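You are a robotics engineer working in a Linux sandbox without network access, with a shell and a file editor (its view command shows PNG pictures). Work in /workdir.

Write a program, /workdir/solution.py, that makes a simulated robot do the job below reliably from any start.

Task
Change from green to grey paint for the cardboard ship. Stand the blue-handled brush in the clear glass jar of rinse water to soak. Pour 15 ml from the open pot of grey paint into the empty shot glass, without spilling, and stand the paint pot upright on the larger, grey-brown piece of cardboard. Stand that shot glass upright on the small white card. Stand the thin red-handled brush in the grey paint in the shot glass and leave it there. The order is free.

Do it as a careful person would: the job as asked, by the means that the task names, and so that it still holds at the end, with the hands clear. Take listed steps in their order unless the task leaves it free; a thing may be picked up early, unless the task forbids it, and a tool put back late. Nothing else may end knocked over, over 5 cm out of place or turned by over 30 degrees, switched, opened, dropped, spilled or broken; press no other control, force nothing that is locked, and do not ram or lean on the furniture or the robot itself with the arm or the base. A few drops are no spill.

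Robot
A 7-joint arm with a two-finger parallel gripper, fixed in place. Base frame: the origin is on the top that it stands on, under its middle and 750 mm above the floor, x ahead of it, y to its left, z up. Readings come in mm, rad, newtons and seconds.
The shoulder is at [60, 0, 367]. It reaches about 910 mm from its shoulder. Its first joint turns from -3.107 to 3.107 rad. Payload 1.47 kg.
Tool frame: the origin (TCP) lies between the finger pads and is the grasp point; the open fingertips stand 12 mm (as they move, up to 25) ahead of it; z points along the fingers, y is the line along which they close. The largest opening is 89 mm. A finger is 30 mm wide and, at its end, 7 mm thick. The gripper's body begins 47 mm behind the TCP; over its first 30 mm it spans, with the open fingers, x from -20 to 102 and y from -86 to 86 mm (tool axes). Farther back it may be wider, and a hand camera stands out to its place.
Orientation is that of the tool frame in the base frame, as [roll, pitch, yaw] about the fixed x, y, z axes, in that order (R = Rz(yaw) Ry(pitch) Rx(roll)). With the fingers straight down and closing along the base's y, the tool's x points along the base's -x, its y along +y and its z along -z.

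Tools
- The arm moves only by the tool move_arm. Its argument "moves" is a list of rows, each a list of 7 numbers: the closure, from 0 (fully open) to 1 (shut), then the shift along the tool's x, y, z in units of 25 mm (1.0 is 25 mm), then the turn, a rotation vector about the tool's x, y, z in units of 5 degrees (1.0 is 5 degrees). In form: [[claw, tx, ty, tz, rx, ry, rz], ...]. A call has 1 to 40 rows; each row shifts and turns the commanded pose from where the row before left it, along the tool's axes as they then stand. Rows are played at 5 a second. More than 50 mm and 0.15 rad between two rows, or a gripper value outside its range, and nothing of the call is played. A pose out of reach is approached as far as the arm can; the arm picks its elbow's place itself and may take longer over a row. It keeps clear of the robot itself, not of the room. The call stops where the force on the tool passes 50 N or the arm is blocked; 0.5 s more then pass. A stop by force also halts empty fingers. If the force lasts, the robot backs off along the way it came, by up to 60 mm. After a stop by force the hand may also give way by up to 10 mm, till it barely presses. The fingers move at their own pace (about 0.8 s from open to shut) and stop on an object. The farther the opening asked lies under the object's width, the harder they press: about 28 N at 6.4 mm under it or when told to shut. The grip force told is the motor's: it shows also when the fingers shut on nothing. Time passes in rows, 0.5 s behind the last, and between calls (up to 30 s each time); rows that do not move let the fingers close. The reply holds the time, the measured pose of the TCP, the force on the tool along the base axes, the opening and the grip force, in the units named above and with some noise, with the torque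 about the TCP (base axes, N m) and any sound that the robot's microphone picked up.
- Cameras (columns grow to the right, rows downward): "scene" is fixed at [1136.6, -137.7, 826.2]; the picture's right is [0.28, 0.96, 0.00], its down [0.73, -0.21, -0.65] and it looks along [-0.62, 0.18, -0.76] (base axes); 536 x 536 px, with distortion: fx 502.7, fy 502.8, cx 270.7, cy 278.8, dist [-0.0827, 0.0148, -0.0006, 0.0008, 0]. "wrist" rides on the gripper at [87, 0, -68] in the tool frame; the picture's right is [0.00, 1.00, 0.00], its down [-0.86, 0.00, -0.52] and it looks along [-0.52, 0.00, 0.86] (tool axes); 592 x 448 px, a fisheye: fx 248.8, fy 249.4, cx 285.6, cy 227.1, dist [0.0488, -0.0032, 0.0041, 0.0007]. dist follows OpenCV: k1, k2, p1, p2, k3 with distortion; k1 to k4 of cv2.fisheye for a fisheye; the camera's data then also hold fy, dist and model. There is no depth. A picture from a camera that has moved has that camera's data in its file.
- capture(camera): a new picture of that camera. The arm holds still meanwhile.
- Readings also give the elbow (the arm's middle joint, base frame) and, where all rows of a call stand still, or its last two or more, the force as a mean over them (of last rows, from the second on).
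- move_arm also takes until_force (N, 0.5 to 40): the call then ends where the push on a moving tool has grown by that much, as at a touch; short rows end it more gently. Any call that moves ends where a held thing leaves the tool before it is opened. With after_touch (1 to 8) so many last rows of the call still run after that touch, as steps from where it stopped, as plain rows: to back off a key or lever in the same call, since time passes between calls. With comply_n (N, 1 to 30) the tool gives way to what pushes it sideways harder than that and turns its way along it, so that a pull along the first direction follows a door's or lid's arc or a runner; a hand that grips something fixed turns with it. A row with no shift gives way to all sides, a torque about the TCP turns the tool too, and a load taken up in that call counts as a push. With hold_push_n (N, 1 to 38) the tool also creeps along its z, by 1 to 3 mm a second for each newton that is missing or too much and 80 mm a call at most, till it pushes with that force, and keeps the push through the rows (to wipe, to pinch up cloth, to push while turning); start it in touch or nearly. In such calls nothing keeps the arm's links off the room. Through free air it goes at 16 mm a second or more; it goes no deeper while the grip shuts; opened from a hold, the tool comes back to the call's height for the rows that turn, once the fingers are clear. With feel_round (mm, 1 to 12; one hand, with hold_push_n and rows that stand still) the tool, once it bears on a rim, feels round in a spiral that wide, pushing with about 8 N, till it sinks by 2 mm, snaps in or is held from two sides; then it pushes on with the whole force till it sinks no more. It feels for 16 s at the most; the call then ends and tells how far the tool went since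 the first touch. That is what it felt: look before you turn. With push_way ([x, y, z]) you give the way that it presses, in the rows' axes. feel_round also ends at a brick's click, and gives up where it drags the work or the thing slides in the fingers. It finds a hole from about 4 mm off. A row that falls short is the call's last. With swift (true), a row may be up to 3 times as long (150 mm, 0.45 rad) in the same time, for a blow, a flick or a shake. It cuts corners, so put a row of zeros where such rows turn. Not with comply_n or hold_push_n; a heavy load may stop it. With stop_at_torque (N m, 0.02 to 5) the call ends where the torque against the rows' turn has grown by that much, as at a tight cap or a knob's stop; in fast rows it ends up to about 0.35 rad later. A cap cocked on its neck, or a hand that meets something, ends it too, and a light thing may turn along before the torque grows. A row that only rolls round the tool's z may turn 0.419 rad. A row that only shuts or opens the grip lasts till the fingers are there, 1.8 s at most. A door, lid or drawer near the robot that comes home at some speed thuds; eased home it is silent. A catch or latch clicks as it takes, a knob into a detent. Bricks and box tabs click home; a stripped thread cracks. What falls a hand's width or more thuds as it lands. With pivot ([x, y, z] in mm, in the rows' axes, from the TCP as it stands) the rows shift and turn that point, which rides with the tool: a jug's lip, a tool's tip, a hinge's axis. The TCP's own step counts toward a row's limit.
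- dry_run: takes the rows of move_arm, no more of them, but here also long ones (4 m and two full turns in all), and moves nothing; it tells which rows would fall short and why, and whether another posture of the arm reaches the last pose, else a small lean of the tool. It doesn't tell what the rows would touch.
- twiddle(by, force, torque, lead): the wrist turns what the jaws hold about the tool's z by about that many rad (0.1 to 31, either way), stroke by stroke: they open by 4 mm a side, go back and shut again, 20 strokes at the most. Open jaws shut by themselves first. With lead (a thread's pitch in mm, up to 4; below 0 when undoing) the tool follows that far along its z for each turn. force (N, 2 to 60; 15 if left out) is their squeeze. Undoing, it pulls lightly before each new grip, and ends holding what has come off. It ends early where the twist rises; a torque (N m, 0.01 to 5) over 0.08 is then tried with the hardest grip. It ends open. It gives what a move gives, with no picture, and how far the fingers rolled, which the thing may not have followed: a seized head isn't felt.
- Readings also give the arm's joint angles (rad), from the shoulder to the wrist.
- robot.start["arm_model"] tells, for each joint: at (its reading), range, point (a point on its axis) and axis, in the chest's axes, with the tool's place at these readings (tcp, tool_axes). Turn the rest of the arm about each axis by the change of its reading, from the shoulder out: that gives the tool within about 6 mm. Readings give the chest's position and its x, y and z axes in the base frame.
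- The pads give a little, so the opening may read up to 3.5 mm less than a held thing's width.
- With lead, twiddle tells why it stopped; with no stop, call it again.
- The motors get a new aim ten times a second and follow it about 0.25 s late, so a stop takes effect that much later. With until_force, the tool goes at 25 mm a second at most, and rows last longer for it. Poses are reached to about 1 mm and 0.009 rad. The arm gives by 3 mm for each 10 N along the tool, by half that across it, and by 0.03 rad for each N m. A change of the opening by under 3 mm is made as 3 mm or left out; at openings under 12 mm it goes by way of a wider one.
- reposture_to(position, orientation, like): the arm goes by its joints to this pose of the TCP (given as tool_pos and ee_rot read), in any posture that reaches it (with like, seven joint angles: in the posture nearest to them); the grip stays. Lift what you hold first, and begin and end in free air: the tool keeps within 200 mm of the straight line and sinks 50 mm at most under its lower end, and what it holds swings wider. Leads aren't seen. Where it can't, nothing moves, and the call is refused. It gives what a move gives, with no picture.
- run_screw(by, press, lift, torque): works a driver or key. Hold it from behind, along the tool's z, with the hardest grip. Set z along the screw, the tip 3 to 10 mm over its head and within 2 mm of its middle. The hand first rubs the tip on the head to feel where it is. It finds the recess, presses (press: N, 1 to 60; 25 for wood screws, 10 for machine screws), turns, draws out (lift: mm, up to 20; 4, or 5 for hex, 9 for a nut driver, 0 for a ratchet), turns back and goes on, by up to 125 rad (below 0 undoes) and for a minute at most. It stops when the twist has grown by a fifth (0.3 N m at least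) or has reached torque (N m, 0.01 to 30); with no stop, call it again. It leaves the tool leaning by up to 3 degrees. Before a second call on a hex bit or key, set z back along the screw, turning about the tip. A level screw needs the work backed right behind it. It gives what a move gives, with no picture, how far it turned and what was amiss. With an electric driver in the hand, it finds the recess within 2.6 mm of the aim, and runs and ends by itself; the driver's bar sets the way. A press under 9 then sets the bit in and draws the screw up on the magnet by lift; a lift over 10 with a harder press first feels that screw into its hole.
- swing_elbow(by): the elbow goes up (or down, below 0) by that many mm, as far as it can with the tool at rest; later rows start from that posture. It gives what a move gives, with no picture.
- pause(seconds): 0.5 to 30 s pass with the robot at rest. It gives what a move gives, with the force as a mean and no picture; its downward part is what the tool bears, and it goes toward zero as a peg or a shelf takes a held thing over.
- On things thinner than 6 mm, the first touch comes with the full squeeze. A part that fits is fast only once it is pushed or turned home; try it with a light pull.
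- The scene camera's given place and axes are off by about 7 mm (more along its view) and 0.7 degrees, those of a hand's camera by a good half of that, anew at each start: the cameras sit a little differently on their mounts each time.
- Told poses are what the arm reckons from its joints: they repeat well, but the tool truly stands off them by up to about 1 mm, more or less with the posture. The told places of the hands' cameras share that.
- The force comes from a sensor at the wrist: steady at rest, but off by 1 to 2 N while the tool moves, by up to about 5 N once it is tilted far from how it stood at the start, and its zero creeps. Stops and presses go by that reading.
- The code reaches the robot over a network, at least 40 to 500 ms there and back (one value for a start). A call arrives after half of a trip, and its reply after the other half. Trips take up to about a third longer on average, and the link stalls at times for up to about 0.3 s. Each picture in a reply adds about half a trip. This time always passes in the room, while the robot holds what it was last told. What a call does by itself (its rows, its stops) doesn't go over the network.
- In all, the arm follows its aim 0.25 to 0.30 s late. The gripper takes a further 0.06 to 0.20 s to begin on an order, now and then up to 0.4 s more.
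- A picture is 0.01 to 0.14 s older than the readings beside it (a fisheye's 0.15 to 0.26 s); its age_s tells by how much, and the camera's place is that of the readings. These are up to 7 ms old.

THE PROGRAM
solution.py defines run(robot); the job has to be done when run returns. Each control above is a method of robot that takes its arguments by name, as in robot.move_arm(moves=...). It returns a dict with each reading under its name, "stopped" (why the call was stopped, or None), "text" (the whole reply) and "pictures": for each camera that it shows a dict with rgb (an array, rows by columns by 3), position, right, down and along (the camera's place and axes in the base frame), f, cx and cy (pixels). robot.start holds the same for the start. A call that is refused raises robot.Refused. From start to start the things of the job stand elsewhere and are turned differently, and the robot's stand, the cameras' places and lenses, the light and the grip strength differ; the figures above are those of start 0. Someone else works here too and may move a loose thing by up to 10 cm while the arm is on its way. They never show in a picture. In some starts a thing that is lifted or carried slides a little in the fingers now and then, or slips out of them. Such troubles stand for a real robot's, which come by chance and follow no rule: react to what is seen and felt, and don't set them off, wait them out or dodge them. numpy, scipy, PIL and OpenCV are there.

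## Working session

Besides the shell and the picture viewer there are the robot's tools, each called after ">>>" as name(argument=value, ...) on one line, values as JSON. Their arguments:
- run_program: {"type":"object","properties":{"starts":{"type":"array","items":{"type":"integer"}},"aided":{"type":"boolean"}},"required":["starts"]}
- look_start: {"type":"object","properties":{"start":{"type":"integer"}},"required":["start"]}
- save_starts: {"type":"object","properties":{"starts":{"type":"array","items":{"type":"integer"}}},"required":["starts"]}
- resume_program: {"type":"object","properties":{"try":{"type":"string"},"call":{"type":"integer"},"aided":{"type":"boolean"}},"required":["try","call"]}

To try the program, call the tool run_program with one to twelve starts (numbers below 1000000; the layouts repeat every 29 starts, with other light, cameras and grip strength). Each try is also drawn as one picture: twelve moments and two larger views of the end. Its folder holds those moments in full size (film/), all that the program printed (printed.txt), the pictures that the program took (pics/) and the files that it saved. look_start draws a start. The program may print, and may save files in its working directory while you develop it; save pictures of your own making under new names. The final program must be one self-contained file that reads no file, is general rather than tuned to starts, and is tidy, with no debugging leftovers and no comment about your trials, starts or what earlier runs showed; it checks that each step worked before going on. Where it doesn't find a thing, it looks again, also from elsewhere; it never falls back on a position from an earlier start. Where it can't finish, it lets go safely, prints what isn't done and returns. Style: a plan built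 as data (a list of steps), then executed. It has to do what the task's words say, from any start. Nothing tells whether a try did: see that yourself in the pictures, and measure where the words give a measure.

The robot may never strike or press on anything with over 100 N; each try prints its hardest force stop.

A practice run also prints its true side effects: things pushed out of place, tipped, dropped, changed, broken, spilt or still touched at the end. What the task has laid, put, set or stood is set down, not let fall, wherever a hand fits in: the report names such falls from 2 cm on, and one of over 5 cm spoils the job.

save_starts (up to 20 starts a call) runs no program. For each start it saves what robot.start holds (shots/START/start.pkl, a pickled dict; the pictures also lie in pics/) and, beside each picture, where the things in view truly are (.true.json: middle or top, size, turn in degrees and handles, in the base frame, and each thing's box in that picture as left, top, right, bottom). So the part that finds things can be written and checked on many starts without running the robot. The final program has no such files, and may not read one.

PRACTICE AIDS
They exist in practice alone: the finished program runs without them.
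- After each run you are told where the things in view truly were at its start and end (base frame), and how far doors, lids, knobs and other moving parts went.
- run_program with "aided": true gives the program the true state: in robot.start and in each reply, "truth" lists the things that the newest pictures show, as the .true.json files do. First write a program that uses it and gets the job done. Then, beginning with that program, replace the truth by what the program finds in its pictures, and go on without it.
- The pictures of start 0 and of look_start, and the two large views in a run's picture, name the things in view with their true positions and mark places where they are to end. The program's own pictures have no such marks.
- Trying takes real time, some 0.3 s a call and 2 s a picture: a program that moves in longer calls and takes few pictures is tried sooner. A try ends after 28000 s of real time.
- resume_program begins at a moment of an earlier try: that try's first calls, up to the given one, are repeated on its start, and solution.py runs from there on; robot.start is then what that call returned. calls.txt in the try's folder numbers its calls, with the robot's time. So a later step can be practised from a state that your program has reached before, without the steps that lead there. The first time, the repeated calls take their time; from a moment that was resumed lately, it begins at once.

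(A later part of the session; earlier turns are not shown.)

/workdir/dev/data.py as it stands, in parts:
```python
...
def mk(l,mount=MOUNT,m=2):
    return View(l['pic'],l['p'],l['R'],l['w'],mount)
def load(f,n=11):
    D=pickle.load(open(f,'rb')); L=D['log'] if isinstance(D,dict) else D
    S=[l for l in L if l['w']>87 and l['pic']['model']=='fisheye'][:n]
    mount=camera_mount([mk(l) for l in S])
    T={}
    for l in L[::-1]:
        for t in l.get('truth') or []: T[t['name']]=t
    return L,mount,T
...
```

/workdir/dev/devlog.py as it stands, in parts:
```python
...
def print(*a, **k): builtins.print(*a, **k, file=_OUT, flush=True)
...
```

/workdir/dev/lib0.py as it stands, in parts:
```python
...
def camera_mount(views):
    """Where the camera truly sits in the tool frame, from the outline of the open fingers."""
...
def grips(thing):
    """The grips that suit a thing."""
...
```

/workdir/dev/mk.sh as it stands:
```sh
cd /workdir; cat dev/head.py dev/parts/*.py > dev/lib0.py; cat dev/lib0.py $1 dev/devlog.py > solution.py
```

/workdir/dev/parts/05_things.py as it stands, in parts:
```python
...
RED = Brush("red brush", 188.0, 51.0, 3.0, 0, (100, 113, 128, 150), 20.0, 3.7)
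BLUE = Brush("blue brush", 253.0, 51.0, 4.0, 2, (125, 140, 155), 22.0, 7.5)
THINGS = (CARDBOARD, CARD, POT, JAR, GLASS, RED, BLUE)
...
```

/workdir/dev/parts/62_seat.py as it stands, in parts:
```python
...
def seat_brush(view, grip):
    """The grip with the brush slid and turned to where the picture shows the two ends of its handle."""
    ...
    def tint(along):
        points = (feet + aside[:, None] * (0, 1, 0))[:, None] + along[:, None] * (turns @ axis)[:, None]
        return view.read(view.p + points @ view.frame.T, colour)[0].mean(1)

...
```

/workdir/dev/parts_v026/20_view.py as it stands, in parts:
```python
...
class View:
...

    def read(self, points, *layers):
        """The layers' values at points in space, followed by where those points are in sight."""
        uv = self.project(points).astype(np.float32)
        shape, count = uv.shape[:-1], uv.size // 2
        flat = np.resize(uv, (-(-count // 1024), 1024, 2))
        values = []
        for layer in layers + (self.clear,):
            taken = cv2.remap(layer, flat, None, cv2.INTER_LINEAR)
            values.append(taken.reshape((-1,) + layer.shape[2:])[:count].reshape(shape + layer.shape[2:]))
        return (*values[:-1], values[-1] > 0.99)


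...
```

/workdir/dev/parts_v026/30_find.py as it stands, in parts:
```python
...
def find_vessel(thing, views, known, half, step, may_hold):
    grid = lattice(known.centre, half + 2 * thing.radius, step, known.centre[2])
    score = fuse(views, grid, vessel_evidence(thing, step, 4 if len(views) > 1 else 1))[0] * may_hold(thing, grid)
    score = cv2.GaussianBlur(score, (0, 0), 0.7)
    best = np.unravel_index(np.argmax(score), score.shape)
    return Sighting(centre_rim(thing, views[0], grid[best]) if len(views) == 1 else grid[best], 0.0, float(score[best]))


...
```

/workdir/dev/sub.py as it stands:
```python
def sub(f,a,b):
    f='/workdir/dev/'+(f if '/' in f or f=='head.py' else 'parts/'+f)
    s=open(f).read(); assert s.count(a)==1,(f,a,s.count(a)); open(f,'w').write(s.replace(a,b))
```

```bash
cd /workdir/dev; python3 - <<'E'
from sub import sub
sub('20_view.py','def read(self, points, *layers):','def read(self, points, *layers, border=cv2.BORDER_CONSTANT):')
sub('20_view.py','cv2.remap(layer, flat, None, cv2.INTER_LINEAR)','cv2.remap(layer, flat, None, cv2.INTER_LINEAR, borderMode=border)')
sub('62_seat.py','view.frame.T, colour)[0].mean(1)','view.frame.T, colour, border=cv2.BORDER_REPLICATE)[0].mean(1)')
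sub('05_things.py','(125, 140, 155)','(140, 125, 155)')
E
sh mklib.sh; cat > t_seat125.py <<'E'
from data import *
G=grips(BLUE)
for r,idx in (('031_start40',((39,0),(42,1),(44,1),(46,4),(47,4),(52,1),(53,1),(54,1))),('031_start46',((32,1),(34,1),(36,2),(37,2)))):
    L=pickle.load(open(f'/workdir/runs/{r}/log.pkl','rb'))['log']; mount=camera_mount([mk(l) for l in L[:13]])
    for i,k in idx:
        g,s=seat_brush(mk(L[i],mount),G[k]); print(r,i,(g.foot-G[k].foot).round(1),round(s,2))
E
python3 t_seat125.py; sed -n 1,40p /workdir/runs/031_start43/dev.txt | cut -c1-150; grep -n -B8 -A12 "has moved" /workdir/runs/031_start43/dev.txt | cut -c1-150
```

```text
031_start40 39 [-1.4 -1.2 -1.5] 0.23
031_start40 42 [ 3.3 -2.1 16.9] 0.19
031_start40 44 [ 6.4 -2.1  8.1] 0.2
031_start40 46 [-11.9   0.   -1.8] 0.23
031_start40 47 [ 19.7   0.8 -38.6] 0.24
031_start40 52 [ 2.4 -2.2 20.1] 0.19
031_start40 53 [12.  0.  0.] 0.17
031_start40 54 [10.6  0.   1.4] 0.17
031_start46 32 [ 18.6  -0.9 -11.2] 0.2
031_start46 34 [19.1  0.  -9.8] 0.2
031_start46 36 [ 2.8  0.  -5.3] 0.24
031_start46 37 [ 2.8 -2.7 -3.7] 0.2
find the things on the desk
  scores [0.79, 0.66, 0.43, 0.5, 0.6, np.float64(0.75), np.float64(0.76)]
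pour 15 ml of grey paint into the shot glass
  way 4 30 [ 0.3  0.7  0.   2.3 -1.6 -0.8  0.3] route 100 3 0 0.02
  spot grey paint pot 0.62 1.4 err [1.1 0.7]
  spot grey paint pot 0.77 0.8 err [0.7 1.4]
  grip 43.7 [-0.5 -0.2 -0.1] inhand [-0.3  0.4 -0.4] tilt 0 vs 0 0
  seat [0.  0.  0.9] 0.29 43.7 inhand [-0.3  0.1 -1.2] tilt 0 vs 0
  way 6 37 [ 1.6  0.5 -0.   2.  -1.   1.   2.4] route 140 4 0 0.02
  seat [-0.3  0.   1.5] 0.27 43.7 inhand [-0.3 -0.5 -2.4] tilt 1 vs 0
  spot shot glass 0.86 0.2 err [-0.3  1.4]
  seat [0.9 0.  0.3] 0.25 43.7 inhand [-1.6 -0.7 -0.7] tilt 35 vs 35
  spot shot glass 0.85 1.3 err [0.9 0.9]
  poured 50 0.0 0.03
  seat [0.6 0.  0.3] 0.24 43.7 inhand [-1.8 -0.2 -1.6] tilt 35 vs 35
  spot shot glass 0.82 0.2 err [0.7 0.8]
  poured 60.0 0.0 0.03
  seat [0.3 0.  0.6] 0.24 43.7 inhand [-0.7 -0.3 -1.3] tilt 35 vs 35
  spot shot glass 0.71 0.1 err [0.8 0.8]
  poured 70.0 6.5 0.29
  seat [0.9 0.  0.6] 0.24 43.7 inhand [-2.2  0.1 -1. ] tilt 35 vs 35
  spot shot glass 0.64 56.5 err [-55.5   5.5]
  the shot glass has moved
  way 3 47 [ 1.7  0.5 -0.   2.1 -1.   1.   2.5] route 180 5 0 0.02
  seat [-0.6  0.   1.8] 0.26 43.7 inhand [-0.3 -0.7 -2.8] tilt 0 vs 0
  spot shot glass 0.78 55.7 err [0.1 1.2]
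  way 5 53 [ 1.6  0.7 -0.   1.6 -0.7  1.2  2.4] route 140 4 0 0.02
  seat [0.  0.  0.9] 0.25 43.7 inhand [-1.2 -0.2 -1.7] tilt 1 vs 0
  spot shot glass 0.73 0.2 err [0.3 1.1]
  seat [0.6 0.  0.3] 0.26 43.7 inhand [-1.4  0.2 -0.9] tilt 35 vs 35
  spot shot glass 0.7 0.7 err [0.7 0.6]
  poured 69.5 11.0 0.3
  seat [0.3 0.  0.6] 0.25 43.7 inhand [-1.9  0.4 -1.2] tilt 35 vs 35
  spot shot glass 0.69 1.2 err [-0.4  1.1]
  poured 72.3 11.2 0.3
  seat [0.3 0.  0.6] 0.25 43.7 inhand [-1.8 -0.  -1.7] tilt 35 vs 35
  spot shot glass 0.64 0.8 err [0.3 0.7]
  poured 75.0 12.2 0.3
  seat [0.6 0.  0.3] 0.25 43.7 inhand [-2.  -0.6 -1.2] tilt 35 vs 35
  spot shot glass 0.64 0.0 err [0.3 0.7]
15-  seat [0.6 0.  0.3] 0.24 43.7 inhand [-1.8 -0.2 -1.6] tilt 35 vs 35
16-  spot shot glass 0.82 0.2 err [0.7 0.8]
17-  poured 60.0 0.0 0.03
18-  seat [0.3 0.  0.6] 0.24 43.7 inhand [-0.7 -0.3 -1.3] tilt 35 vs 35
19-  spot shot glass 0.71 0.1 err [0.8 0.8]
20-  poured 70.0 6.5 0.29
21-  seat [0.9 0.  0.6] 0.24 43.7 inhand [-2.2  0.1 -1. ] tilt 35 vs 35
22-  spot shot glass 0.64 56.5 err [-55.5   5.5]
23:  the shot glass has moved
24-  way 3 47 [ 1.7  0.5 -0.   2.1 -1.   1.   2.5] route 180 5 0 0.02
25-  seat [-0.6  0.   1.8] 0.26 43.7 inhand [-0.3 -0.7 -2.8] tilt 0 vs 0
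26-  spot shot glass 0.78 55.7 err [0.1 1.2]
27-  way 5 53 [ 1.6  0.7 -0.   1.6 -0.7  1.2  2.4] route 140 4 0 0.02
28-  seat [0.  0.  0.9] 0.25 43.7 inhand [-1.2 -0.2 -1.7] tilt 1 vs 0
29-  spot shot glass 0.73 0.2 err [0.3 1.1]
30-  seat [0.6 0.  0.3] 0.26 43.7 inhand [-1.4  0.2 -0.9] tilt 35 vs 35
31-  spot shot glass 0.7 0.7 err [0.7 0.6]
32-  poured 69.5 11.0 0.3
33-  seat [0.3 0.  0.6] 0.25 43.7 inhand [-1.9  0.4 -1.2] tilt 35 vs 35
34-  spot shot glass 0.69 1.2 err [-0.4  1.1]
35-  poured 72.3 11.2 0.3
```

```bash
cd /workdir/dev; grep -n "^BLUE\|^RED" parts_v026/05_things.py; python3 - <<'E'
from sub import sub
sub('20_view.py','def read(self, points, *layers, border=cv2.BORDER_CONSTANT):','def read(self, points, *layers):')
sub('20_view.py','cv2.remap(layer, flat, None, cv2.INTER_LINEAR, borderMode=border)','cv2.remap(layer, flat, None, cv2.INTER_LINEAR)')
sub('62_seat.py','view.frame.T, colour, border=cv2.BORDER_REPLICATE)[0].mean(1)','view.frame.T, colour)[0].mean(1)')
sub('05_things.py','(140, 125, 155)','(141, 154, 168)')
sub('30_find.py','''    score = cv2.GaussianBlur(score, (0, 0), 0.7)
''','''    score = cv2.GaussianBlur(score, (0, 0), 0.7) * (np.abs(grid - known.centre).max(-1) <= half)
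''')
E
sed -n 1,60p /workdir/runs/031_start45/dev.txt | cut -c1-150; cat t_trace.py
```

```text
41:RED = Brush("red brush", 188.0, 51.0, 3.0, 0, (100, 113, 128, 150), 20.0)
42:BLUE = Brush("blue brush", 253.0, 51.0, 4.0, 2, (125, 140, 155), 22.0)
find the things on the desk
  scores [0.87, 0.62, 0.41, 0.68, 0.7, np.float64(0.87), np.float64(0.88)]
pour 15 ml of grey paint into the shot glass
  way 4 26 [-0.5  0.8  0.   2.  -1.5 -0.7  0.5] route 140 4 0 0.01
  spot grey paint pot 0.57 4.1 err [ 0. -0.]
  spot grey paint pot 0.7 1.8 err [ 1.5 -1. ]
  grip 43.6 [-0.2 -0.1 -0.3] inhand [ 0.4  0.  -0.1] tilt 0 vs 0 0
  seat [1.5 0.  0.6] 0.35 43.6 inhand [-1.4 -0.3 -0.6] tilt 0 vs 0
  way 6 66 [ 0.6  0.6 -0.   1.9 -1.   1.   2.4] route 140 4 0   [stop] 55 stopped in row 11: the held thing left the tool; the commanded pose is now t
  the grey paint pot is not in the hand
  way 15 65 [-0.6  0.6  0.   2.2 -1.6 -0.6  0.5] route 100 3 0 0.03
  spot grey paint pot 0.59 19.0 err [-0.5 -0.6]
  way 8 26 [-0.3  0.6  0.   1.9  1.2  0.8 -2.3] route 220 7 0 0.02
  spot grey paint pot 0.61 1.1 err [0.3 0.2]
  spot grey paint pot 0.76 0.9 err [ 0.6 -0.6]
  grip 42.8 [-0.2  0.  -0.2] inhand [-0.   0.  -0.3] tilt 0 vs 0 0
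  seat [0.6 0.  0.9] 0.3 42.8 inhand [-0.5  0.  -0.8] tilt 0 vs 0
  way 3 72 [-0.3  0.6  0.   1.9  1.   1.  -2.4] route 140 4 0   [stop] 76 the held thing left the tool; the commanded pose is now the measured one
  the load has slipped out of the fingers
  way 14 90 [-0.1  0.3  0.   2.3  0.9  0.3 -1.5] route 100 3 0 0.02
  spot grey paint pot 0.55 18.2 err [-0.4 -1.2]
  way 3 31 [-0.3  0.7  0.   1.9  1.2  0.8 -2.3] route 100 3 0 0.02
  spot grey paint pot 0.61 0.8 err [-0.1 -0.5]
  spot grey paint pot 0.76 1.4 err [-0.2  0.9]
  grip 42.4 [ 0.1 -0.   0.5] inhand [-0.  -0.3  0.7] tilt 0 vs 0 0
  seat [0.3 0.  0.9] 0.29 42.4 inhand [-0.7  0.  -0.3] tilt 0 vs 0
  way 6 79 [-0.3  0.8  0.   1.5  0.7  1.3 -2.4] route 140 4 0 0.01
  seat [0.  0.  1.5] 0.25 42.4 inhand [-0.3 -0.8 -1.7] tilt 0 vs 0
  spot shot glass 0.86 1.0 err [-0.2 -0.3]
  seat [ 1.2  0.  -0.3] 0.26 42.4 inhand [-1.6 -0.5  1. ] tilt 35 vs 35
  spot shot glass 0.84 2.4 err [-1.  2.]
  poured 50 0.0 0.03
  seat [ 1.2  0.  -0.6] 0.25 42.4 inhand [-1.1 -0.3  1.4] tilt 35 vs 35
  spot shot glass 0.86 2.0 err [-0.4  0. ]
  poured 60.0 0.0 0.03
  seat [0.3 0.  0.6] 0.23 42.4 inhand [-1.  -0.5 -0.4] tilt 35 vs 35
  spot shot glass 0.75 0.6 err [-0.6 -0.6]
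  poured 70.0 6.9 0.32
  seat [0.3 0.  0.9] 0.22 42.4 inhand [ 0.4 -0.5 -0.3] tilt 35 vs 35
  spot shot glass 0.74 0.5 err [-0.3 -1. ]
  poured 76.1 10.8 0.33
  seat [0.3 0.  0.9] 0.23 42.4 inhand [-0.4 -0.5 -0.9] tilt 35 vs 35
  spot shot glass 0.6 2.5 err [-0.6  1.4]
  poured 79.1 14.3 0.32
stand the paint pot on the cardboard
  way 11 64 [-0.6  0.2  0.   2.5  0.8  1.1 -2.7] route 180 5 0 0.09
  seat [-3.3  0.   0. ] 0.28 42.4 inhand [ 1.3  0.  -0.2] tilt 4 vs 0
  spot cardboard 0.86 2.6 err [ 2.1 -1.4]
  touch True [0.4 0.3 1.8] inhand [-1.9 -0.4 -0.8] tilt 8 vs 0
  spot grey paint pot 0.59 3.2 err [-0.7  0.8]
  spot cardboard 0.58 5.0 err [-2.3  0.9]
  inside -42.1
stand the shot glass on the white card
  way 2 35 [-0.2  0.4  0.   2.3  1.6  0.7 -2.5] route 100 3 0 0.01
  spot shot glass 0.74 1.9 err [-0.3 -0.5]
  spot shot glass 0.77 1.2 err [0.3 0.5]
  grip 41.2 [ 0.4 -0.4 -0.3] inhand [ 0.7 -0.6  0.3] tilt 0 vs 0 1
  seat [0.3 0.  0.9] 0.34 41.2 inhand [ 0.1 -0.2 -0.6] tilt 0 vs 0
  way 4 70 [ 0.1  0.8  0.   1.8 -0.  -0.2 -0. ] route 140 4 0 0.54
  seat [-15.6   0.   17.7] 0.32 41.2 inhand [-0.8  1.2  0.6] tilt 6 vs 0
from data import *
def events(f):
    D=pickle.load(open(f,'rb')); last={}; print('==',f.split('/')[-2])
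    held=None; rel=None; names=set(NAME.values())
    for t in D['trace']:
        if t['tool_pos'] is None: continue
        p=np.array(t['tool_pos']); R=Rotation.from_euler('xyz',t['ee_rot']).as_matrix(); w=t['gripper_width']
        if t['stopped'] and 'as was asked' not in t['stopped']: print('   stop',t['n'],t['clock'],t['stopped'][:110])
        seen={x['name']:x for x in t['truth'] or []}
        near=[(np.linalg.norm(np.array(x['centre'])-p),k) for k,x in seen.items() if k in names and 'card' not in k and ((40<w<46 and 'brush' not in k and np.linalg.norm(np.array(x['centre'])-p)<50) or (2<w<12 and 'brush' in k and np.linalg.norm(np.array(x['centre'])-p)<100))]
        h=min(near)[1] if near else (held if held not in seen and (40<w<46 or 2<w<12) else None)
        if h!=held: rel=None
        for k,x in seen.items():
            c=np.array(x['centre'])
            if k==h:
                r=(c-p)@R
                if rel is not None and np.linalg.norm(r-rel)>2.2: print('   slide',t['n'],t['clock'],t['name'],k,rel.round(1),'->',r.round(1),'w',w,'z',p[2],'tilt',x['tilt'])
                if rel is None or np.linalg.norm(r-rel)>2.2: rel=r
            elif k in last and np.linalg.norm(c-last[k][0])>4 and not (k==held and t['name']=='move_arm' and np.linalg.norm(c-last[k][0])<25):
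                print('   moved',t['n'],t['clock'],t['name'],k,last[k][0],last[k][1],'->',c,x.get('yaw'),'tilt',x.get('tilt'),'d',np.linalg.norm(c-last[k][0]).round(),'tcp',last[k][3].round(),np.linalg.norm(last[k][3]-last[k][0]).round(),'->',p.round(),np.linalg.norm(p-last[k][0]).round(),'last seen',last[k][2],'w',w)
            last[k]=(c,x.get('yaw'),t['n'],p)
        held=h
for r in sys.argv[1:]:
    for f in sorted(glob.glob(f'/workdir/runs/{r}*/log.pkl')): events(f)
```

```bash
cd /workdir/dev; python3 - <<'E'
from sub import sub
sub('05_things.py','(141, 154, 168)','(140, 155, 168)')
E
sh mk.sh; rm -f /workdir/runs/*/desk2.pkl; (OMP_NUM_THREADS=1 OPENBLAS_NUM_THREADS=1 python3 t_plan2.py 0 2 > p0.txt 2>&1 &) ; (OMP_NUM_THREADS=1 OPENBLAS_NUM_THREADS=1 python3 t_plan2.py 1 2 > p1.txt 2>&1 &); sleep 570; cat p0.txt p1.txt | wc -l
```

```text
29
```

```bash
cd /workdir/dev; cat p0.txt p1.txt | sort -n | cut -c1-210
```

```text
23 stay 1014 MOVE 328 p38h48 6 2 |POT p45h30 7 4 18 |GL p52h31 3 1 |blu p0h140 13 L90 5 |red p0h100 21 L0 2 35s
24 stay 7 |POT p45h30 5 6 12 |GL p52h31 4 15 |blu p0h140 11 L50 5 |red p0h113 44 L0 2 35s
26 stay 1016 MOVE 306 p52h31 3 3 |POT p45h30 2 5 8 |GL p52h31 5 1 |blu p0h140 1 L70 6 |red p0h100 40 L0 2 30s
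27 stay 7 |POT p45h30 12 10 4 |GL p38h31 7 7 |blu p0h140 10 L60 5 |red p0h100 18 L0 2 31s
28 stay 4 |POT p45h30 2 4 10 |GL p44h31 3 4 |blu p0h140 2 L40 4 |red p0h100 16 L0 3 24s
29 stay 1022 MOVE 202 p62h31 4 1 |POT p45h30 2 4 18 |GL p44h31 3 9 |blu p0h140 12 L60 7 |red p0h100 4 L0 2 42s
30 stay 4 |POT p45h30 8 3 14 |GL p44h31 3 5 |blu p0h140 13 L60 5 |red p0h100 19 L0 2 27s
31 stay 338 MOVE 36 p52h31 2 0 |POT p45h30 3 8 10 |GL p52h31 2 1 |blu p0h140 17 L20 5 |red p0h100 3 L0 2 32s
32 stay 1016 MOVE 199 p52h31 2 1 |POT p45h30 3 6 35 |GL p52h31 3 1 |blu p0h140 11 L70 15 |red p0h128 23g7 L0 2 36s
33 stay 5 |POT p45h30 6 3 6 |GL p38h31 5 2 |blu p0h140 15 L50 11 |red p0h100 17 L0 2 27s
34 stay 1023 MOVE 200 p62h31 5 2 |POT p45h30 8 3 13 |GL p52h31 2 2 |blu p0h140 2 L60 6 |red p0h100 15 L0 1 30s
35 stay 1013 MOVE 141 p52h31 2 2 |POT p45h30 3 6 9 |GL p52h31 2 1 |blu p0h140 2 L60 8 |red p0h100 13 L-30 2 31s
36 stay 1013 MOVE 291 p52h31 2 3 |POT p45h30 4 4 5 |GL p52h31 1 1 |blu p0h140 4 L60 5 |red p0h100 13 L0 2 28s
37 stay 4 |POT p45h30 22 4 8 |GL p44h31 1 1 |blu p0h140 12 L60 4 |red p22h108 18 OUT30 L0 1 26s
38 stay 6 |POT p45h30 8 9 22 |GL p44h31 5 39 |blu p0h140 3 L10 24 |red p0h100 4 L30 2 43s
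39 stay 1023 MOVE 172 p52h31 3 1 |POT p45h30 4 6 3 |GL p52h31 2 1 |blu p0h140 10 L40 3 |red p12h91 54g6 L0 2 28s
40 stay 1018 MOVE 400 p38h48 19 3 |POT p45h30 1 6 11 |GL p52h31 2 1 |blu p0h140 31 L0 3 |red p0h100 3 L-40 3 31s
41 stay 7 |POT p45h30 10 7 14 |GL p44h31 6 5 |blu p0h140 12 L110 8 |red p0h150 30 L60 2 28s
42 stay 4 |POT p45h30 6 6 16 |GL p52h31 2 1 |blu p0h140 1 L60 6 |red p12h91 15 L60 2 27s
43 stay 4 |POT p45h30 3 4 10 |GL p52h31 2 2 |blu p0h140 1 L40 4 |red p0h100 8 L0 2 22s
44 stay 5 |POT p45h30 6 4 19 |GL p52h31 3 2 |blu p0h140 2 L40 7 |red p0h100 9 L0 3 22s
45 stay 4 |POT p45h30 6 4 11 |GL p44h31 2 4 |blu p0h140 21 L60 4 |red p0h100 4 L0 2 26s
46 stay 4 |POT p45h30 3 4 12 |GL p44h31 2 9 |blu p0h140 1 L0 2 |red p0h100 3 L0 2 30s
47 stay 7 |POT p45h30 4 8 13 |GL p44h31 1 1 |blu p0h140 2 L80 11 |red Fp0h100 17 L-20 13 24s
48 stay 1022 MOVE 53 p52h31 2 1 |POT p45h30 20 5 5 |GL p44h31 1 21 |blu p0h140 2 L-20 12 |red Fp0h100 2 L-20 12 35s
49 stay 12 |POT p45h30 4 13 21 |GL p44h31 7 2 |blu p0h168 10 L-110 10 |red p0h100 6 L30 5 28s
50 stay 9 |POT p45h30 3 9 18 |GL p52h31 6 2 |blu p0h140 8 L40 5 |red p0h100 16 L0 2 29s
51 stay 4 |POT p45h30 8 3 5 |GL p52h31 1 1 |blu p0h140 10 L70 3 |red p0h150 18 L0 2 24s
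54 stay 1014 MOVE 190 p52h31 2 1 |POT p45h30 1 6 12 |GL p52h31 2 2 |blu p0h140 21 L30 6 |red p0h113 10 OUT30 L40 4 33s
```

>>> run_program(starts=[48,52,53,55,56,57,58,59,60,61], aided=true)

```text
start 48: the program ran to its end; ended at 397 s after 207 calls; force stops 0; side effects: none; picture: runs/032_start48/film.png
truly, at the start (base frame, mm): flat paint brush middle [634.0, 67.0, 4.0], turned -86.0 degrees; rinse jar middle [348.0, -150.0, 43.0], turned 87.0 degrees; grey paint pot middle [237.0, 109.0, 25.0], turned 43.0 degrees; empty shot glass middle [749.0, 70.0, 25.0], turned -97.0 degrees; cardboard test panel middle [467.0, -18.0, 1.0], turned 113.0 degrees; white name card middle [898.0, 125.0, 1.0], turned 9.0 degrees; round paint brush middle [331.0, -346.0, 3.0], turned 30.0 degrees
truly, at the end (base frame, mm): flat paint brush middle [386.0, -147.0, 114.0], turned -178.0 degrees; rinse jar middle [348.0, -150.0, 43.0], turned 87.0 degrees; grey paint pot middle [463.0, -14.0, 27.0], turned -167.0 degrees; empty shot glass middle [882.0, 122.0, 26.0], turned -80.0 degrees; cardboard test panel middle [467.0, -18.0, 1.0], turned 113.0 degrees; white name card middle [898.0, 125.0, 1.0], turned 9.0 degrees; round paint brush middle [921.0, 128.0, 88.0], turned -171.0 degrees; red flag middle [662.0, -234.0, 188.0], turned 174.0 degrees; shot glass of paint middle [724.0, -129.0, 25.0], turned 180.0 degrees
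truly, parts that move: gun turret turns from 0 (shut) to 70 (open) degrees: 45 at the start, 45 to 45 on the way, 45 at the end; dryer switch slides from 0 (shut) to 22 (open) mm: -0 at the start, -0 to -0 on the way, -0 at the end
the fingers did not close on the red brush | About 14.5 ml of grey paint were poured.
cpu 101 calls 207 pics 47

start 52: the program ran to its end; ended at 388 s after 190 calls; force stops 0; side effects: none; picture: runs/032_start52/film.png
truly, at the start (base frame, mm): flat paint brush middle [676.0, -76.0, 4.0], turned -5.0 degrees; rinse jar middle [490.0, -185.0, 43.0], turned -122.0 degrees; grey paint pot middle [589.0, -11.0, 25.0], turned -164.0 degrees; empty shot glass middle [903.0, -72.0, 25.0], turned -37.0 degrees; cardboard test panel middle [278.0, 63.0, 1.0], turned 94.0 degrees; white name card middle [737.0, 131.0, 1.0], turned -78.0 degrees; round paint brush middle [325.0, -205.0, 3.0], turned 69.0 degrees; red flag middle [762.0, -234.0, 188.0], turned 174.0 degrees; red paint pot cap middle [235.0, -210.0, 48.0], turned 180.0 degrees; red paint pot middle [235.0, -210.0, 25.0], turned 180.0 degrees; green paint bottle cap middle [315.0, -410.0, 100.0], turned 180.0 degrees
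truly, at the end (base frame, mm): flat paint brush middle [527.0, -182.0, 114.0], turned -173.0 degrees; rinse jar middle [490.0, -185.0, 43.0], turned -122.0 degrees; grey paint pot middle [278.0, 64.0, 27.0], turned -171.0 degrees; empty shot glass middle [739.0, 131.0, 26.0], turned 20.0 degrees; cardboard test panel middle [278.0, 63.0, 1.0], turned 94.0 degrees; white name card middle [737.0, 131.0, 1.0], turned -78.0 degrees; round paint brush middle [778.0, 139.0, 87.0], turned -169.0 degrees
truly, parts that move: dryer switch slides from 0 (shut) to 22 (open) mm: -0 at the start, -0 to -0 on the way, -0 at the end; gun turret turns from 0 (shut) to 70 (open) degrees: 45 at the start, 45 to 45 on the way, 45 at the end; top desk drawer slides from 0 (shut) to 360 (open) mm: 0 at the start, 0 to 0 on the way, 0 at the end
About 14.5 ml of grey paint were poured.
cpu 101 calls 189 pics 45

start 53: the program ran to its end; ended at 415 s after 220 calls; force stops 0; side effects: none; picture: runs/032_start53/film.png
truly, at the start (base frame, mm): flat paint brush middle [637.0, -110.0, 4.0], turned -7.0 degrees; rinse jar middle [471.0, -316.0, 43.0], turned 106.0 degrees; grey paint pot middle [596.0, 102.0, 25.0], turned -6.0 degrees; empty shot glass middle [481.0, 102.0, 25.0], turned -25.0 degrees; cardboard test panel middle [359.0, 36.0, 1.0], turned 174.0 degrees; white name card middle [891.0, 34.0, 1.0], turned 23.0 degrees; round paint brush middle [231.0, -81.0, 3.0], turned 96.0 degrees; red flag middle [762.0, -234.0, 188.0], turned 174.0 degrees; red paint pot cap middle [235.0, -210.0, 48.0], turned 180.0 degrees; red paint pot middle [235.0, -210.0, 25.0], turned 180.0 degrees
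truly, at the end (base frame, mm): flat paint brush middle [507.0, -325.0, 113.0], turned 171.0 degrees; rinse jar middle [471.0, -316.0, 43.0], turned 106.0 degrees; grey paint pot middle [361.0, 43.0, 27.0], turned -38.0 degrees; empty shot glass middle [892.0, 33.0, 26.0], turned -78.0 degrees; cardboard test panel middle [359.0, 36.0, 1.0], turned 174.0 degrees; white name card middle [891.0, 34.0, 1.0], turned 23.0 degrees; round paint brush middle [932.0, 35.0, 87.0], turned -178.0 degrees; red flag middle [762.0, -234.0, 188.0], turned 174.0 degrees; red paint pot cap middle [235.0, -210.0, 48.0], turned 180.0 degrees; red paint pot middle [235.0, -210.0, 25.0], turned 180.0 degrees
truly, parts that move: gun turret turns from 0 (shut) to 70 (open) degrees: 45 at the start, 45 to 45 on the way, 45 at the end; dryer switch slides from 0 (shut) to 22 (open) mm: -0 at the start, -0 to -0 on the way, -0 at the end
the red brush has slid in the fingers | About 14.7 ml of grey paint were poured.
cpu 93 calls 214 pics 44

start 55: the program ran to its end; ended at 467 s after 244 calls; force stops 0; side effects: brush round was dropped, not set down; grey pot was dropped, not set down; picture: runs/032_start55/film.png
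truly, at the start (base frame, mm): flat paint brush middle [397.0, 286.0, 4.0], turned -130.0 degrees; rinse jar middle [474.0, -74.0, 43.0], turned -51.0 degrees; grey paint pot middle [392.0, 494.0, 25.0], turned -81.0 degrees; empty shot glass middle [552.0, 586.0, 25.0], turned -16.0 degrees; cardboard test panel middle [224.0, 392.0, 1.0], turned 60.0 degrees; white name card middle [501.0, 672.0, 1.0], turned 79.0 degrees; round paint brush middle [257.0, 81.0, 3.0], turned 69.0 degrees
truly, at the end (base frame, mm): flat paint brush middle [510.0, -84.0, 113.0], turned 167.0 degrees; rinse jar middle [474.0, -74.0, 43.0], turned -51.0 degrees; grey paint pot middle [226.0, 390.0, 27.0], turned 177.0 degrees; empty shot glass middle [504.0, 673.0, 26.0], turned -14.0 degrees; cardboard test panel middle [224.0, 392.0, 1.0], turned 60.0 degrees; white name card middle [501.0, 672.0, 1.0], turned 79.0 degrees; round paint brush middle [525.0, 707.0, 87.0], turned -123.0 degrees; red flag middle [634.0, 303.0, 188.0], turned -141.0 degrees; shot glass of paint middle [603.0, 420.0, 25.0], turned -135.0 degrees
truly, parts that move: gun turret turns from 0 (shut) to 70 (open) degrees: 45 at the start, 45 to 45 on the way, 45 at the end; dryer switch slides from 0 (shut) to 22 (open) mm: -0 at the start, -0 to -0 on the way, -0 at the end; glue gun switch slides from 0 (shut) to 12 (open) mm: 0 at the start, 0 to 0 on the way, 0 at the end; glue gun trigger slides from 0 (shut) to 11 (open) mm: -0 at the start, -0 to -0 on the way, -0 at the end
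the load has slipped out of the fingers | the load has slipped out of the fingers | About 14.5 ml of grey paint were poured.
cpu 100 calls 237 pics 52

start 56: the program ran to its end; ended at 349 s after 176 calls; force stops 0; side effects: none; picture: runs/032_start56/film.png
truly, at the start (base frame, mm): flat paint brush middle [655.0, -64.0, 4.0], turned 1.0 degrees; rinse jar middle [423.0, -228.0, 43.0], turned -37.0 degrees; grey paint pot middle [343.0, 66.0, 25.0], turned -84.0 degrees; empty shot glass middle [490.0, -34.0, 25.0], turned 100.0 degrees; cardboard test panel middle [493.0, 114.0, 1.0], turned 15.0 degrees; white name card middle [884.0, 106.0, 1.0], turned -33.0 degrees; round paint brush middle [297.0, -67.0, 3.0], turned -115.0 degrees; green paint bottle cap middle [315.0, -410.0, 100.0], turned 180.0 degrees; red paint pot cap middle [235.0, -210.0, 48.0], turned 180.0 degrees; green paint bottle middle [315.0, -410.0, 52.0], turned 180.0 degrees; red paint pot middle [235.0, -210.0, 25.0], turned 180.0 degrees; red flag middle [762.0, -234.0, 188.0], turned 174.0 degrees; grey paint pot cap middle [250.0, -320.0, 6.0], turned -180.0 degrees
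truly, at the end (base frame, mm): flat paint brush middle [456.0, -244.0, 114.0], turned 152.0 degrees; rinse jar middle [423.0, -228.0, 43.0], turned -37.0 degrees; grey paint pot middle [495.0, 115.0, 27.0], turned 152.0 degrees; empty shot glass middle [873.0, 115.0, 26.0], turned 156.0 degrees; cardboard test panel middle [493.0, 114.0, 1.0], turned 15.0 degrees; white name card middle [884.0, 106.0, 1.0], turned -33.0 degrees; round paint brush middle [912.0, 122.0, 87.0], turned -172.0 degrees; red flag middle [762.0, -234.0, 188.0], turned 174.0 degrees; red paint pot cap middle [235.0, -210.0, 48.0], turned 180.0 degrees
truly, parts that move: dryer switch slides from 0 (shut) to 22 (open) mm: -0 at the start, -0 to -0 on the way, -0 at the end; gun turret turns from 0 (shut) to 70 (open) degrees: 45 at the start, 45 to 45 on the way, 45 at the end
About 16.0 ml of grey paint were poured.
cpu 96 calls 176 pics 41

start 57: the program ran to its end; ended at 361 s after 170 calls; force stops 0; side effects: none; picture: runs/032_start57/film.png
truly, at the start (base frame, mm): flat paint brush middle [524.0, 412.0, 4.0], turned -143.0 degrees; rinse jar middle [494.0, 140.0, 43.0], turned 33.0 degrees; grey paint pot middle [402.0, 575.0, 25.0], turned 179.0 degrees; empty shot glass middle [330.0, 424.0, 25.0], turned -15.0 degrees; cardboard test panel middle [182.0, 344.0, 1.0], turned -97.0 degrees; white name card middle [606.0, 616.0, 1.0], turned -57.0 degrees; round paint brush middle [321.0, 195.0, 3.0], turned 52.0 degrees
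truly, at the end (base frame, mm): flat paint brush middle [531.0, 132.0, 112.0], turned 170.0 degrees; rinse jar middle [494.0, 140.0, 43.0], turned 33.0 degrees; grey paint pot middle [176.0, 346.0, 27.0], turned -65.0 degrees; empty shot glass middle [605.0, 615.0, 26.0], turned -80.0 degrees; cardboard test panel middle [182.0, 344.0, 1.0], turned -97.0 degrees; white name card middle [606.0, 616.0, 1.0], turned -57.0 degrees; round paint brush middle [631.0, 645.0, 87.0], turned -131.0 degrees; red paint pot cap middle [315.0, 18.0, 48.0], turned -135.0 degrees; red flag middle [705.0, 374.0, 188.0], turned -141.0 degrees; red paint pot middle [315.0, 18.0, 25.0], turned -135.0 degrees
truly, parts that move: dryer switch slides from 0 (shut) to 22 (open) mm: -0 at the start, -0 to -0 on the way, -0 at the end; hot glue stick in the gun slides from 0 (shut) to 46 (open) mm: 0 at the start, 0 to 0 on the way, 0 at the end; glue gun trigger slides from 0 (shut) to 11 (open) mm: -0 at the start, -0 to -0 on the way, -0 at the end; glue gun switch slides from 0 (shut) to 12 (open) mm: 0 at the start, 0 to 0 on the way, 0 at the end; gun turret turns from 0 (shut) to 70 (open) degrees: 45 at the start, 45 to 45 on the way, 45 at the end
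About 14.5 ml of grey paint were poured.
cpu 81 calls 169 pics 41

start 58: the program ran to its end; ended at 401 s after 184 calls; force stops 0; side effects: none; picture: runs/032_start58/film.png
truly, at the start (base frame, mm): flat paint brush middle [537.0, -110.0, 4.0], turned -7.0 degrees; rinse jar middle [394.0, -187.0, 43.0], turned -66.0 degrees; grey paint pot middle [658.0, 93.0, 25.0], turned -133.0 degrees; empty shot glass middle [757.0, 101.0, 25.0], turned 102.0 degrees; cardboard test panel middle [279.0, 21.0, 1.0], turned 117.0 degrees; white name card middle [888.0, 70.0, 1.0], turned 97.0 degrees; round paint brush middle [470.0, 14.0, 3.0], turned -108.0 degrees; red flag middle [662.0, -234.0, 188.0], turned 174.0 degrees; green paint bottle cap middle [215.0, -410.0, 100.0], turned 180.0 degrees; red paint pot cap middle [135.0, -210.0, 48.0], turned 180.0 degrees; red paint pot middle [135.0, -210.0, 25.0], turned 180.0 degrees; green paint bottle middle [215.0, -410.0, 52.0], turned 180.0 degrees; grey paint pot cap middle [150.0, -320.0, 6.0], turned -180.0 degrees; cardboard ship middle [684.0, -235.0, 93.0], turned 174.0 degrees; sponge middle [450.0, -500.0, 16.0]
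truly, at the end (base frame, mm): flat paint brush middle [425.0, -208.0, 113.0], turned 147.0 degrees; rinse jar middle [394.0, -187.0, 43.0], turned -66.0 degrees; grey paint pot middle [279.0, 19.0, 27.0], turned 11.0 degrees; empty shot glass middle [881.0, 68.0, 26.0], turned 58.0 degrees; cardboard test panel middle [279.0, 21.0, 1.0], turned 117.0 degrees; white name card middle [888.0, 70.0, 1.0], turned 97.0 degrees; round paint brush middle [921.0, 70.0, 87.0], turned -176.0 degrees; red flag middle [662.0, -234.0, 188.0], turned 174.0 degrees; shot glass of paint middle [724.0, -129.0, 25.0], turned 180.0 degrees; cardboard ship middle [684.0, -235.0, 93.0], turned 174.0 degrees
truly, parts that move: dryer switch slides from 0 (shut) to 22 (open) mm: -0 at the start, -0 to -0 on the way, -0 at the end; gun turret turns from 0 (shut) to 70 (open) degrees: 45 at the start, 45 to 45 on the way, 45 at the end
About 14.7 ml of grey paint were poured.
cpu 98 calls 184 pics 44

start 59: the program ran to its end; ended at 386 s after 177 calls; force stops 0; side effects: none; picture: runs/032_start59/film.png
truly, at the start (base frame, mm): flat paint brush middle [492.0, 337.0, 4.0], turned 38.0 degrees; rinse jar middle [560.0, -18.0, 43.0], turned -1.0 degrees; grey paint pot middle [342.0, 287.0, 25.0], turned 153.0 degrees; empty shot glass middle [432.0, 377.0, 25.0], turned -167.0 degrees; cardboard test panel middle [192.0, 314.0, 1.0], turned -76.0 degrees; white name card middle [636.0, 586.0, 1.0], turned -125.0 degrees; round paint brush middle [291.0, 124.0, 3.0], turned 100.0 degrees; red flag middle [669.0, 338.0, 188.0], turned -140.0 degrees; cardboard ship middle [685.0, 353.0, 93.0], turned -140.0 degrees; shot glass of paint middle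 [638.0, 456.0, 25.0], turned -135.0 degrees; gun turret middle [742.0, 414.0, 99.0], turned to 45.0 degrees (shut 0.0, open 70.0)
truly, at the end (base frame, mm): flat paint brush middle [597.0, -20.0, 112.0], turned 176.0 degrees; rinse jar middle [560.0, -18.0, 43.0], turned -1.0 degrees; grey paint pot middle [192.0, 316.0, 27.0], turned -133.0 degrees; empty shot glass middle [635.0, 591.0, 26.0], turned 145.0 degrees; cardboard test panel middle [192.0, 314.0, 1.0], turned -76.0 degrees; white name card middle [636.0, 586.0, 1.0], turned -125.0 degrees; round paint brush middle [662.0, 620.0, 87.0], turned -134.0 degrees; red flag middle [669.0, 338.0, 188.0], turned -140.0 degrees; red paint pot cap middle [279.0, -18.0, 48.0], turned -135.0 degrees; red paint pot middle [279.0, -18.0, 25.0], turned -135.0 degrees; cardboard ship middle [685.0, 353.0, 93.0], turned -140.0 degrees; shot glass of paint middle [638.0, 456.0, 25.0], turned -135.0 degrees
truly, parts that move: gun turret turns from 0 (shut) to 70 (open) degrees: 45 at the start, 45 to 45 on the way, 45 at the end; dryer switch slides from 0 (shut) to 22 (open) mm: -0 at the start, -0 to -0 on the way, -0 at the end; glue gun switch slides from 0 (shut) to 12 (open) mm: 0 at the start, 0 to 0 on the way, 0 at the end; hot glue stick in the gun slides from 0 (shut) to 46 (open) mm: 0 at the start, 0 to 0 on the way, 0 at the end; glue gun trigger slides from 0 (shut) to 11 (open) mm: -0 at the start, -0 to -0 on the way, -0 at the end; lamp arm turns from 0 (shut) to 35 (open) degrees: 0 at the start, 0 to 0 on the way, 0 at the end
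About 14.7 ml of grey paint were poured.
cpu 97 calls 176 pics 40

start 60: the program ran to its end; ended at 363 s after 190 calls; force stops 0; side effects: none; picture: runs/032_start60/film.png
truly, at the start (base frame, mm): flat paint brush middle [528.0, 373.0, 4.0], turned 38.0 degrees; rinse jar middle [585.0, 130.0, 43.0], turned 167.0 degrees; grey paint pot middle [342.0, 373.0, 25.0], turned 177.0 degrees; empty shot glass middle [442.0, 561.0, 25.0], turned -65.0 degrees; cardboard test panel middle [258.0, 251.0, 1.0], turned -26.0 degrees; white name card middle [492.0, 683.0, 1.0], turned 94.0 degrees; round paint brush middle [433.0, 226.0, 3.0], turned 136.0 degrees
truly, at the end (base frame, mm): flat paint brush middle [622.0, 138.0, 112.0], turned -170.0 degrees; rinse jar middle [585.0, 130.0, 43.0], turned 167.0 degrees; grey paint pot middle [257.0, 251.0, 27.0], turned -177.0 degrees; empty shot glass middle [491.0, 686.0, 26.0], turned -86.0 degrees; cardboard test panel middle [258.0, 251.0, 1.0], turned -26.0 degrees; white name card middle [492.0, 683.0, 1.0], turned 94.0 degrees; round paint brush middle [511.0, 720.0, 88.0], turned -122.0 degrees; red paint pot cap middle [315.0, 18.0, 48.0], turned -135.0 degrees; red paint pot middle [315.0, 18.0, 25.0], turned -135.0 degrees; red flag middle [705.0, 374.0, 188.0], turned -140.0 degrees
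truly, parts that move: dryer switch slides from 0 (shut) to 22 (open) mm: -0 at the start, -0 to -0 on the way, -0 at the end; hot glue stick in the gun slides from 0 (shut) to 46 (open) mm: 0 at the start, 0 to 0 on the way, 0 at the end; glue gun switch slides from 0 (shut) to 12 (open) mm: 0 at the start, 0 to 0 on the way, 0 at the end; glue gun trigger slides from 0 (shut) to 11 (open) mm: -0 at the start, -0 to -0 on the way, -0 at the end; gun turret turns from 0 (shut) to 70 (open) degrees: 45 at the start, 45 to 45 on the way, 45 at the end
About 14.9 ml of grey paint were poured.
cpu 93 calls 189 pics 45

start 61: the program ran to its end; ended at 421 s after 194 calls; force stops 0; side effects: none; picture: runs/032_start61/film.png
truly, at the start (base frame, mm): flat paint brush middle [571.0, 434.0, 4.0], turned 46.0 degrees; rinse jar middle [555.0, 216.0, 43.0], turned 96.0 degrees; grey paint pot middle [288.0, 371.0, 25.0], turned -10.0 degrees; empty shot glass middle [522.0, 649.0, 25.0], turned -90.0 degrees; cardboard test panel middle [143.0, 299.0, 1.0], turned 152.0 degrees; white name card middle [442.0, 582.0, 1.0], turned 100.0 degrees; round paint brush middle [497.0, 140.0, 3.0], turned 142.0 degrees; green paint bottle cap middle [548.0, -32.0, 100.0], turned -135.0 degrees; red paint pot cap middle [350.0, 53.0, 48.0], turned -135.0 degrees; green paint bottle middle [548.0, -32.0, 52.0], turned -135.0 degrees; red paint pot middle [350.0, 53.0, 25.0], turned -135.0 degrees; grey paint pot cap middle [438.0, -14.0, 6.0], turned -135.0 degrees; brush pot middle [569.0, -180.0, 63.0], turned -135.0 degrees; hair dryer middle [257.0, -77.0, 28.0], turned -135.0 degrees; dryer switch middle [212.0, -92.0, 50.0], slid to -0.0 (shut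 0.0, open 22.0)
truly, at the end (base frame, mm): flat paint brush middle [577.0, 246.0, 114.0], turned -125.0 degrees; rinse jar middle [555.0, 216.0, 43.0], turned 96.0 degrees; grey paint pot middle [143.0, 299.0, 27.0], turned 175.0 degrees; empty shot glass middle [443.0, 582.0, 26.0], turned -72.0 degrees; cardboard test panel middle [143.0, 299.0, 1.0], turned 152.0 degrees; white name card middle [442.0, 582.0, 1.0], turned 100.0 degrees; round paint brush middle [465.0, 616.0, 87.0], turned -123.0 degrees; red paint pot cap middle [350.0, 53.0, 48.0], turned -135.0 degrees; red paint pot middle [350.0, 53.0, 25.0], turned -135.0 degrees
truly, parts that move: dryer switch slides from 0 (shut) to 22 (open) mm: -0 at the start, -0 to -0 on the way, -0 at the end; hot glue stick in the gun slides from 0 (shut) to 46 (open) mm: 0 at the start, 0 to 0 on the way, 0 at the end; glue gun switch slides from 0 (shut) to 12 (open) mm: 0 at the start, 0 to 0 on the way, 0 at the end; glue gun trigger slides from 0 (shut) to 11 (open) mm: -0 at the start, -0 to -0 on the way, -0 at the end; gun turret turns from 0 (shut) to 70 (open) degrees: 45 at the start, 45 to 45 on the way, 45 at the end; top desk drawer slides from 0 (shut) to 360 (open) mm: 0 at the start, 0 to 0 on the way, 0 at the end
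the shot glass has moved | About 14.7 ml of grey paint were poured.
cpu 104 calls 194 pics 47
```

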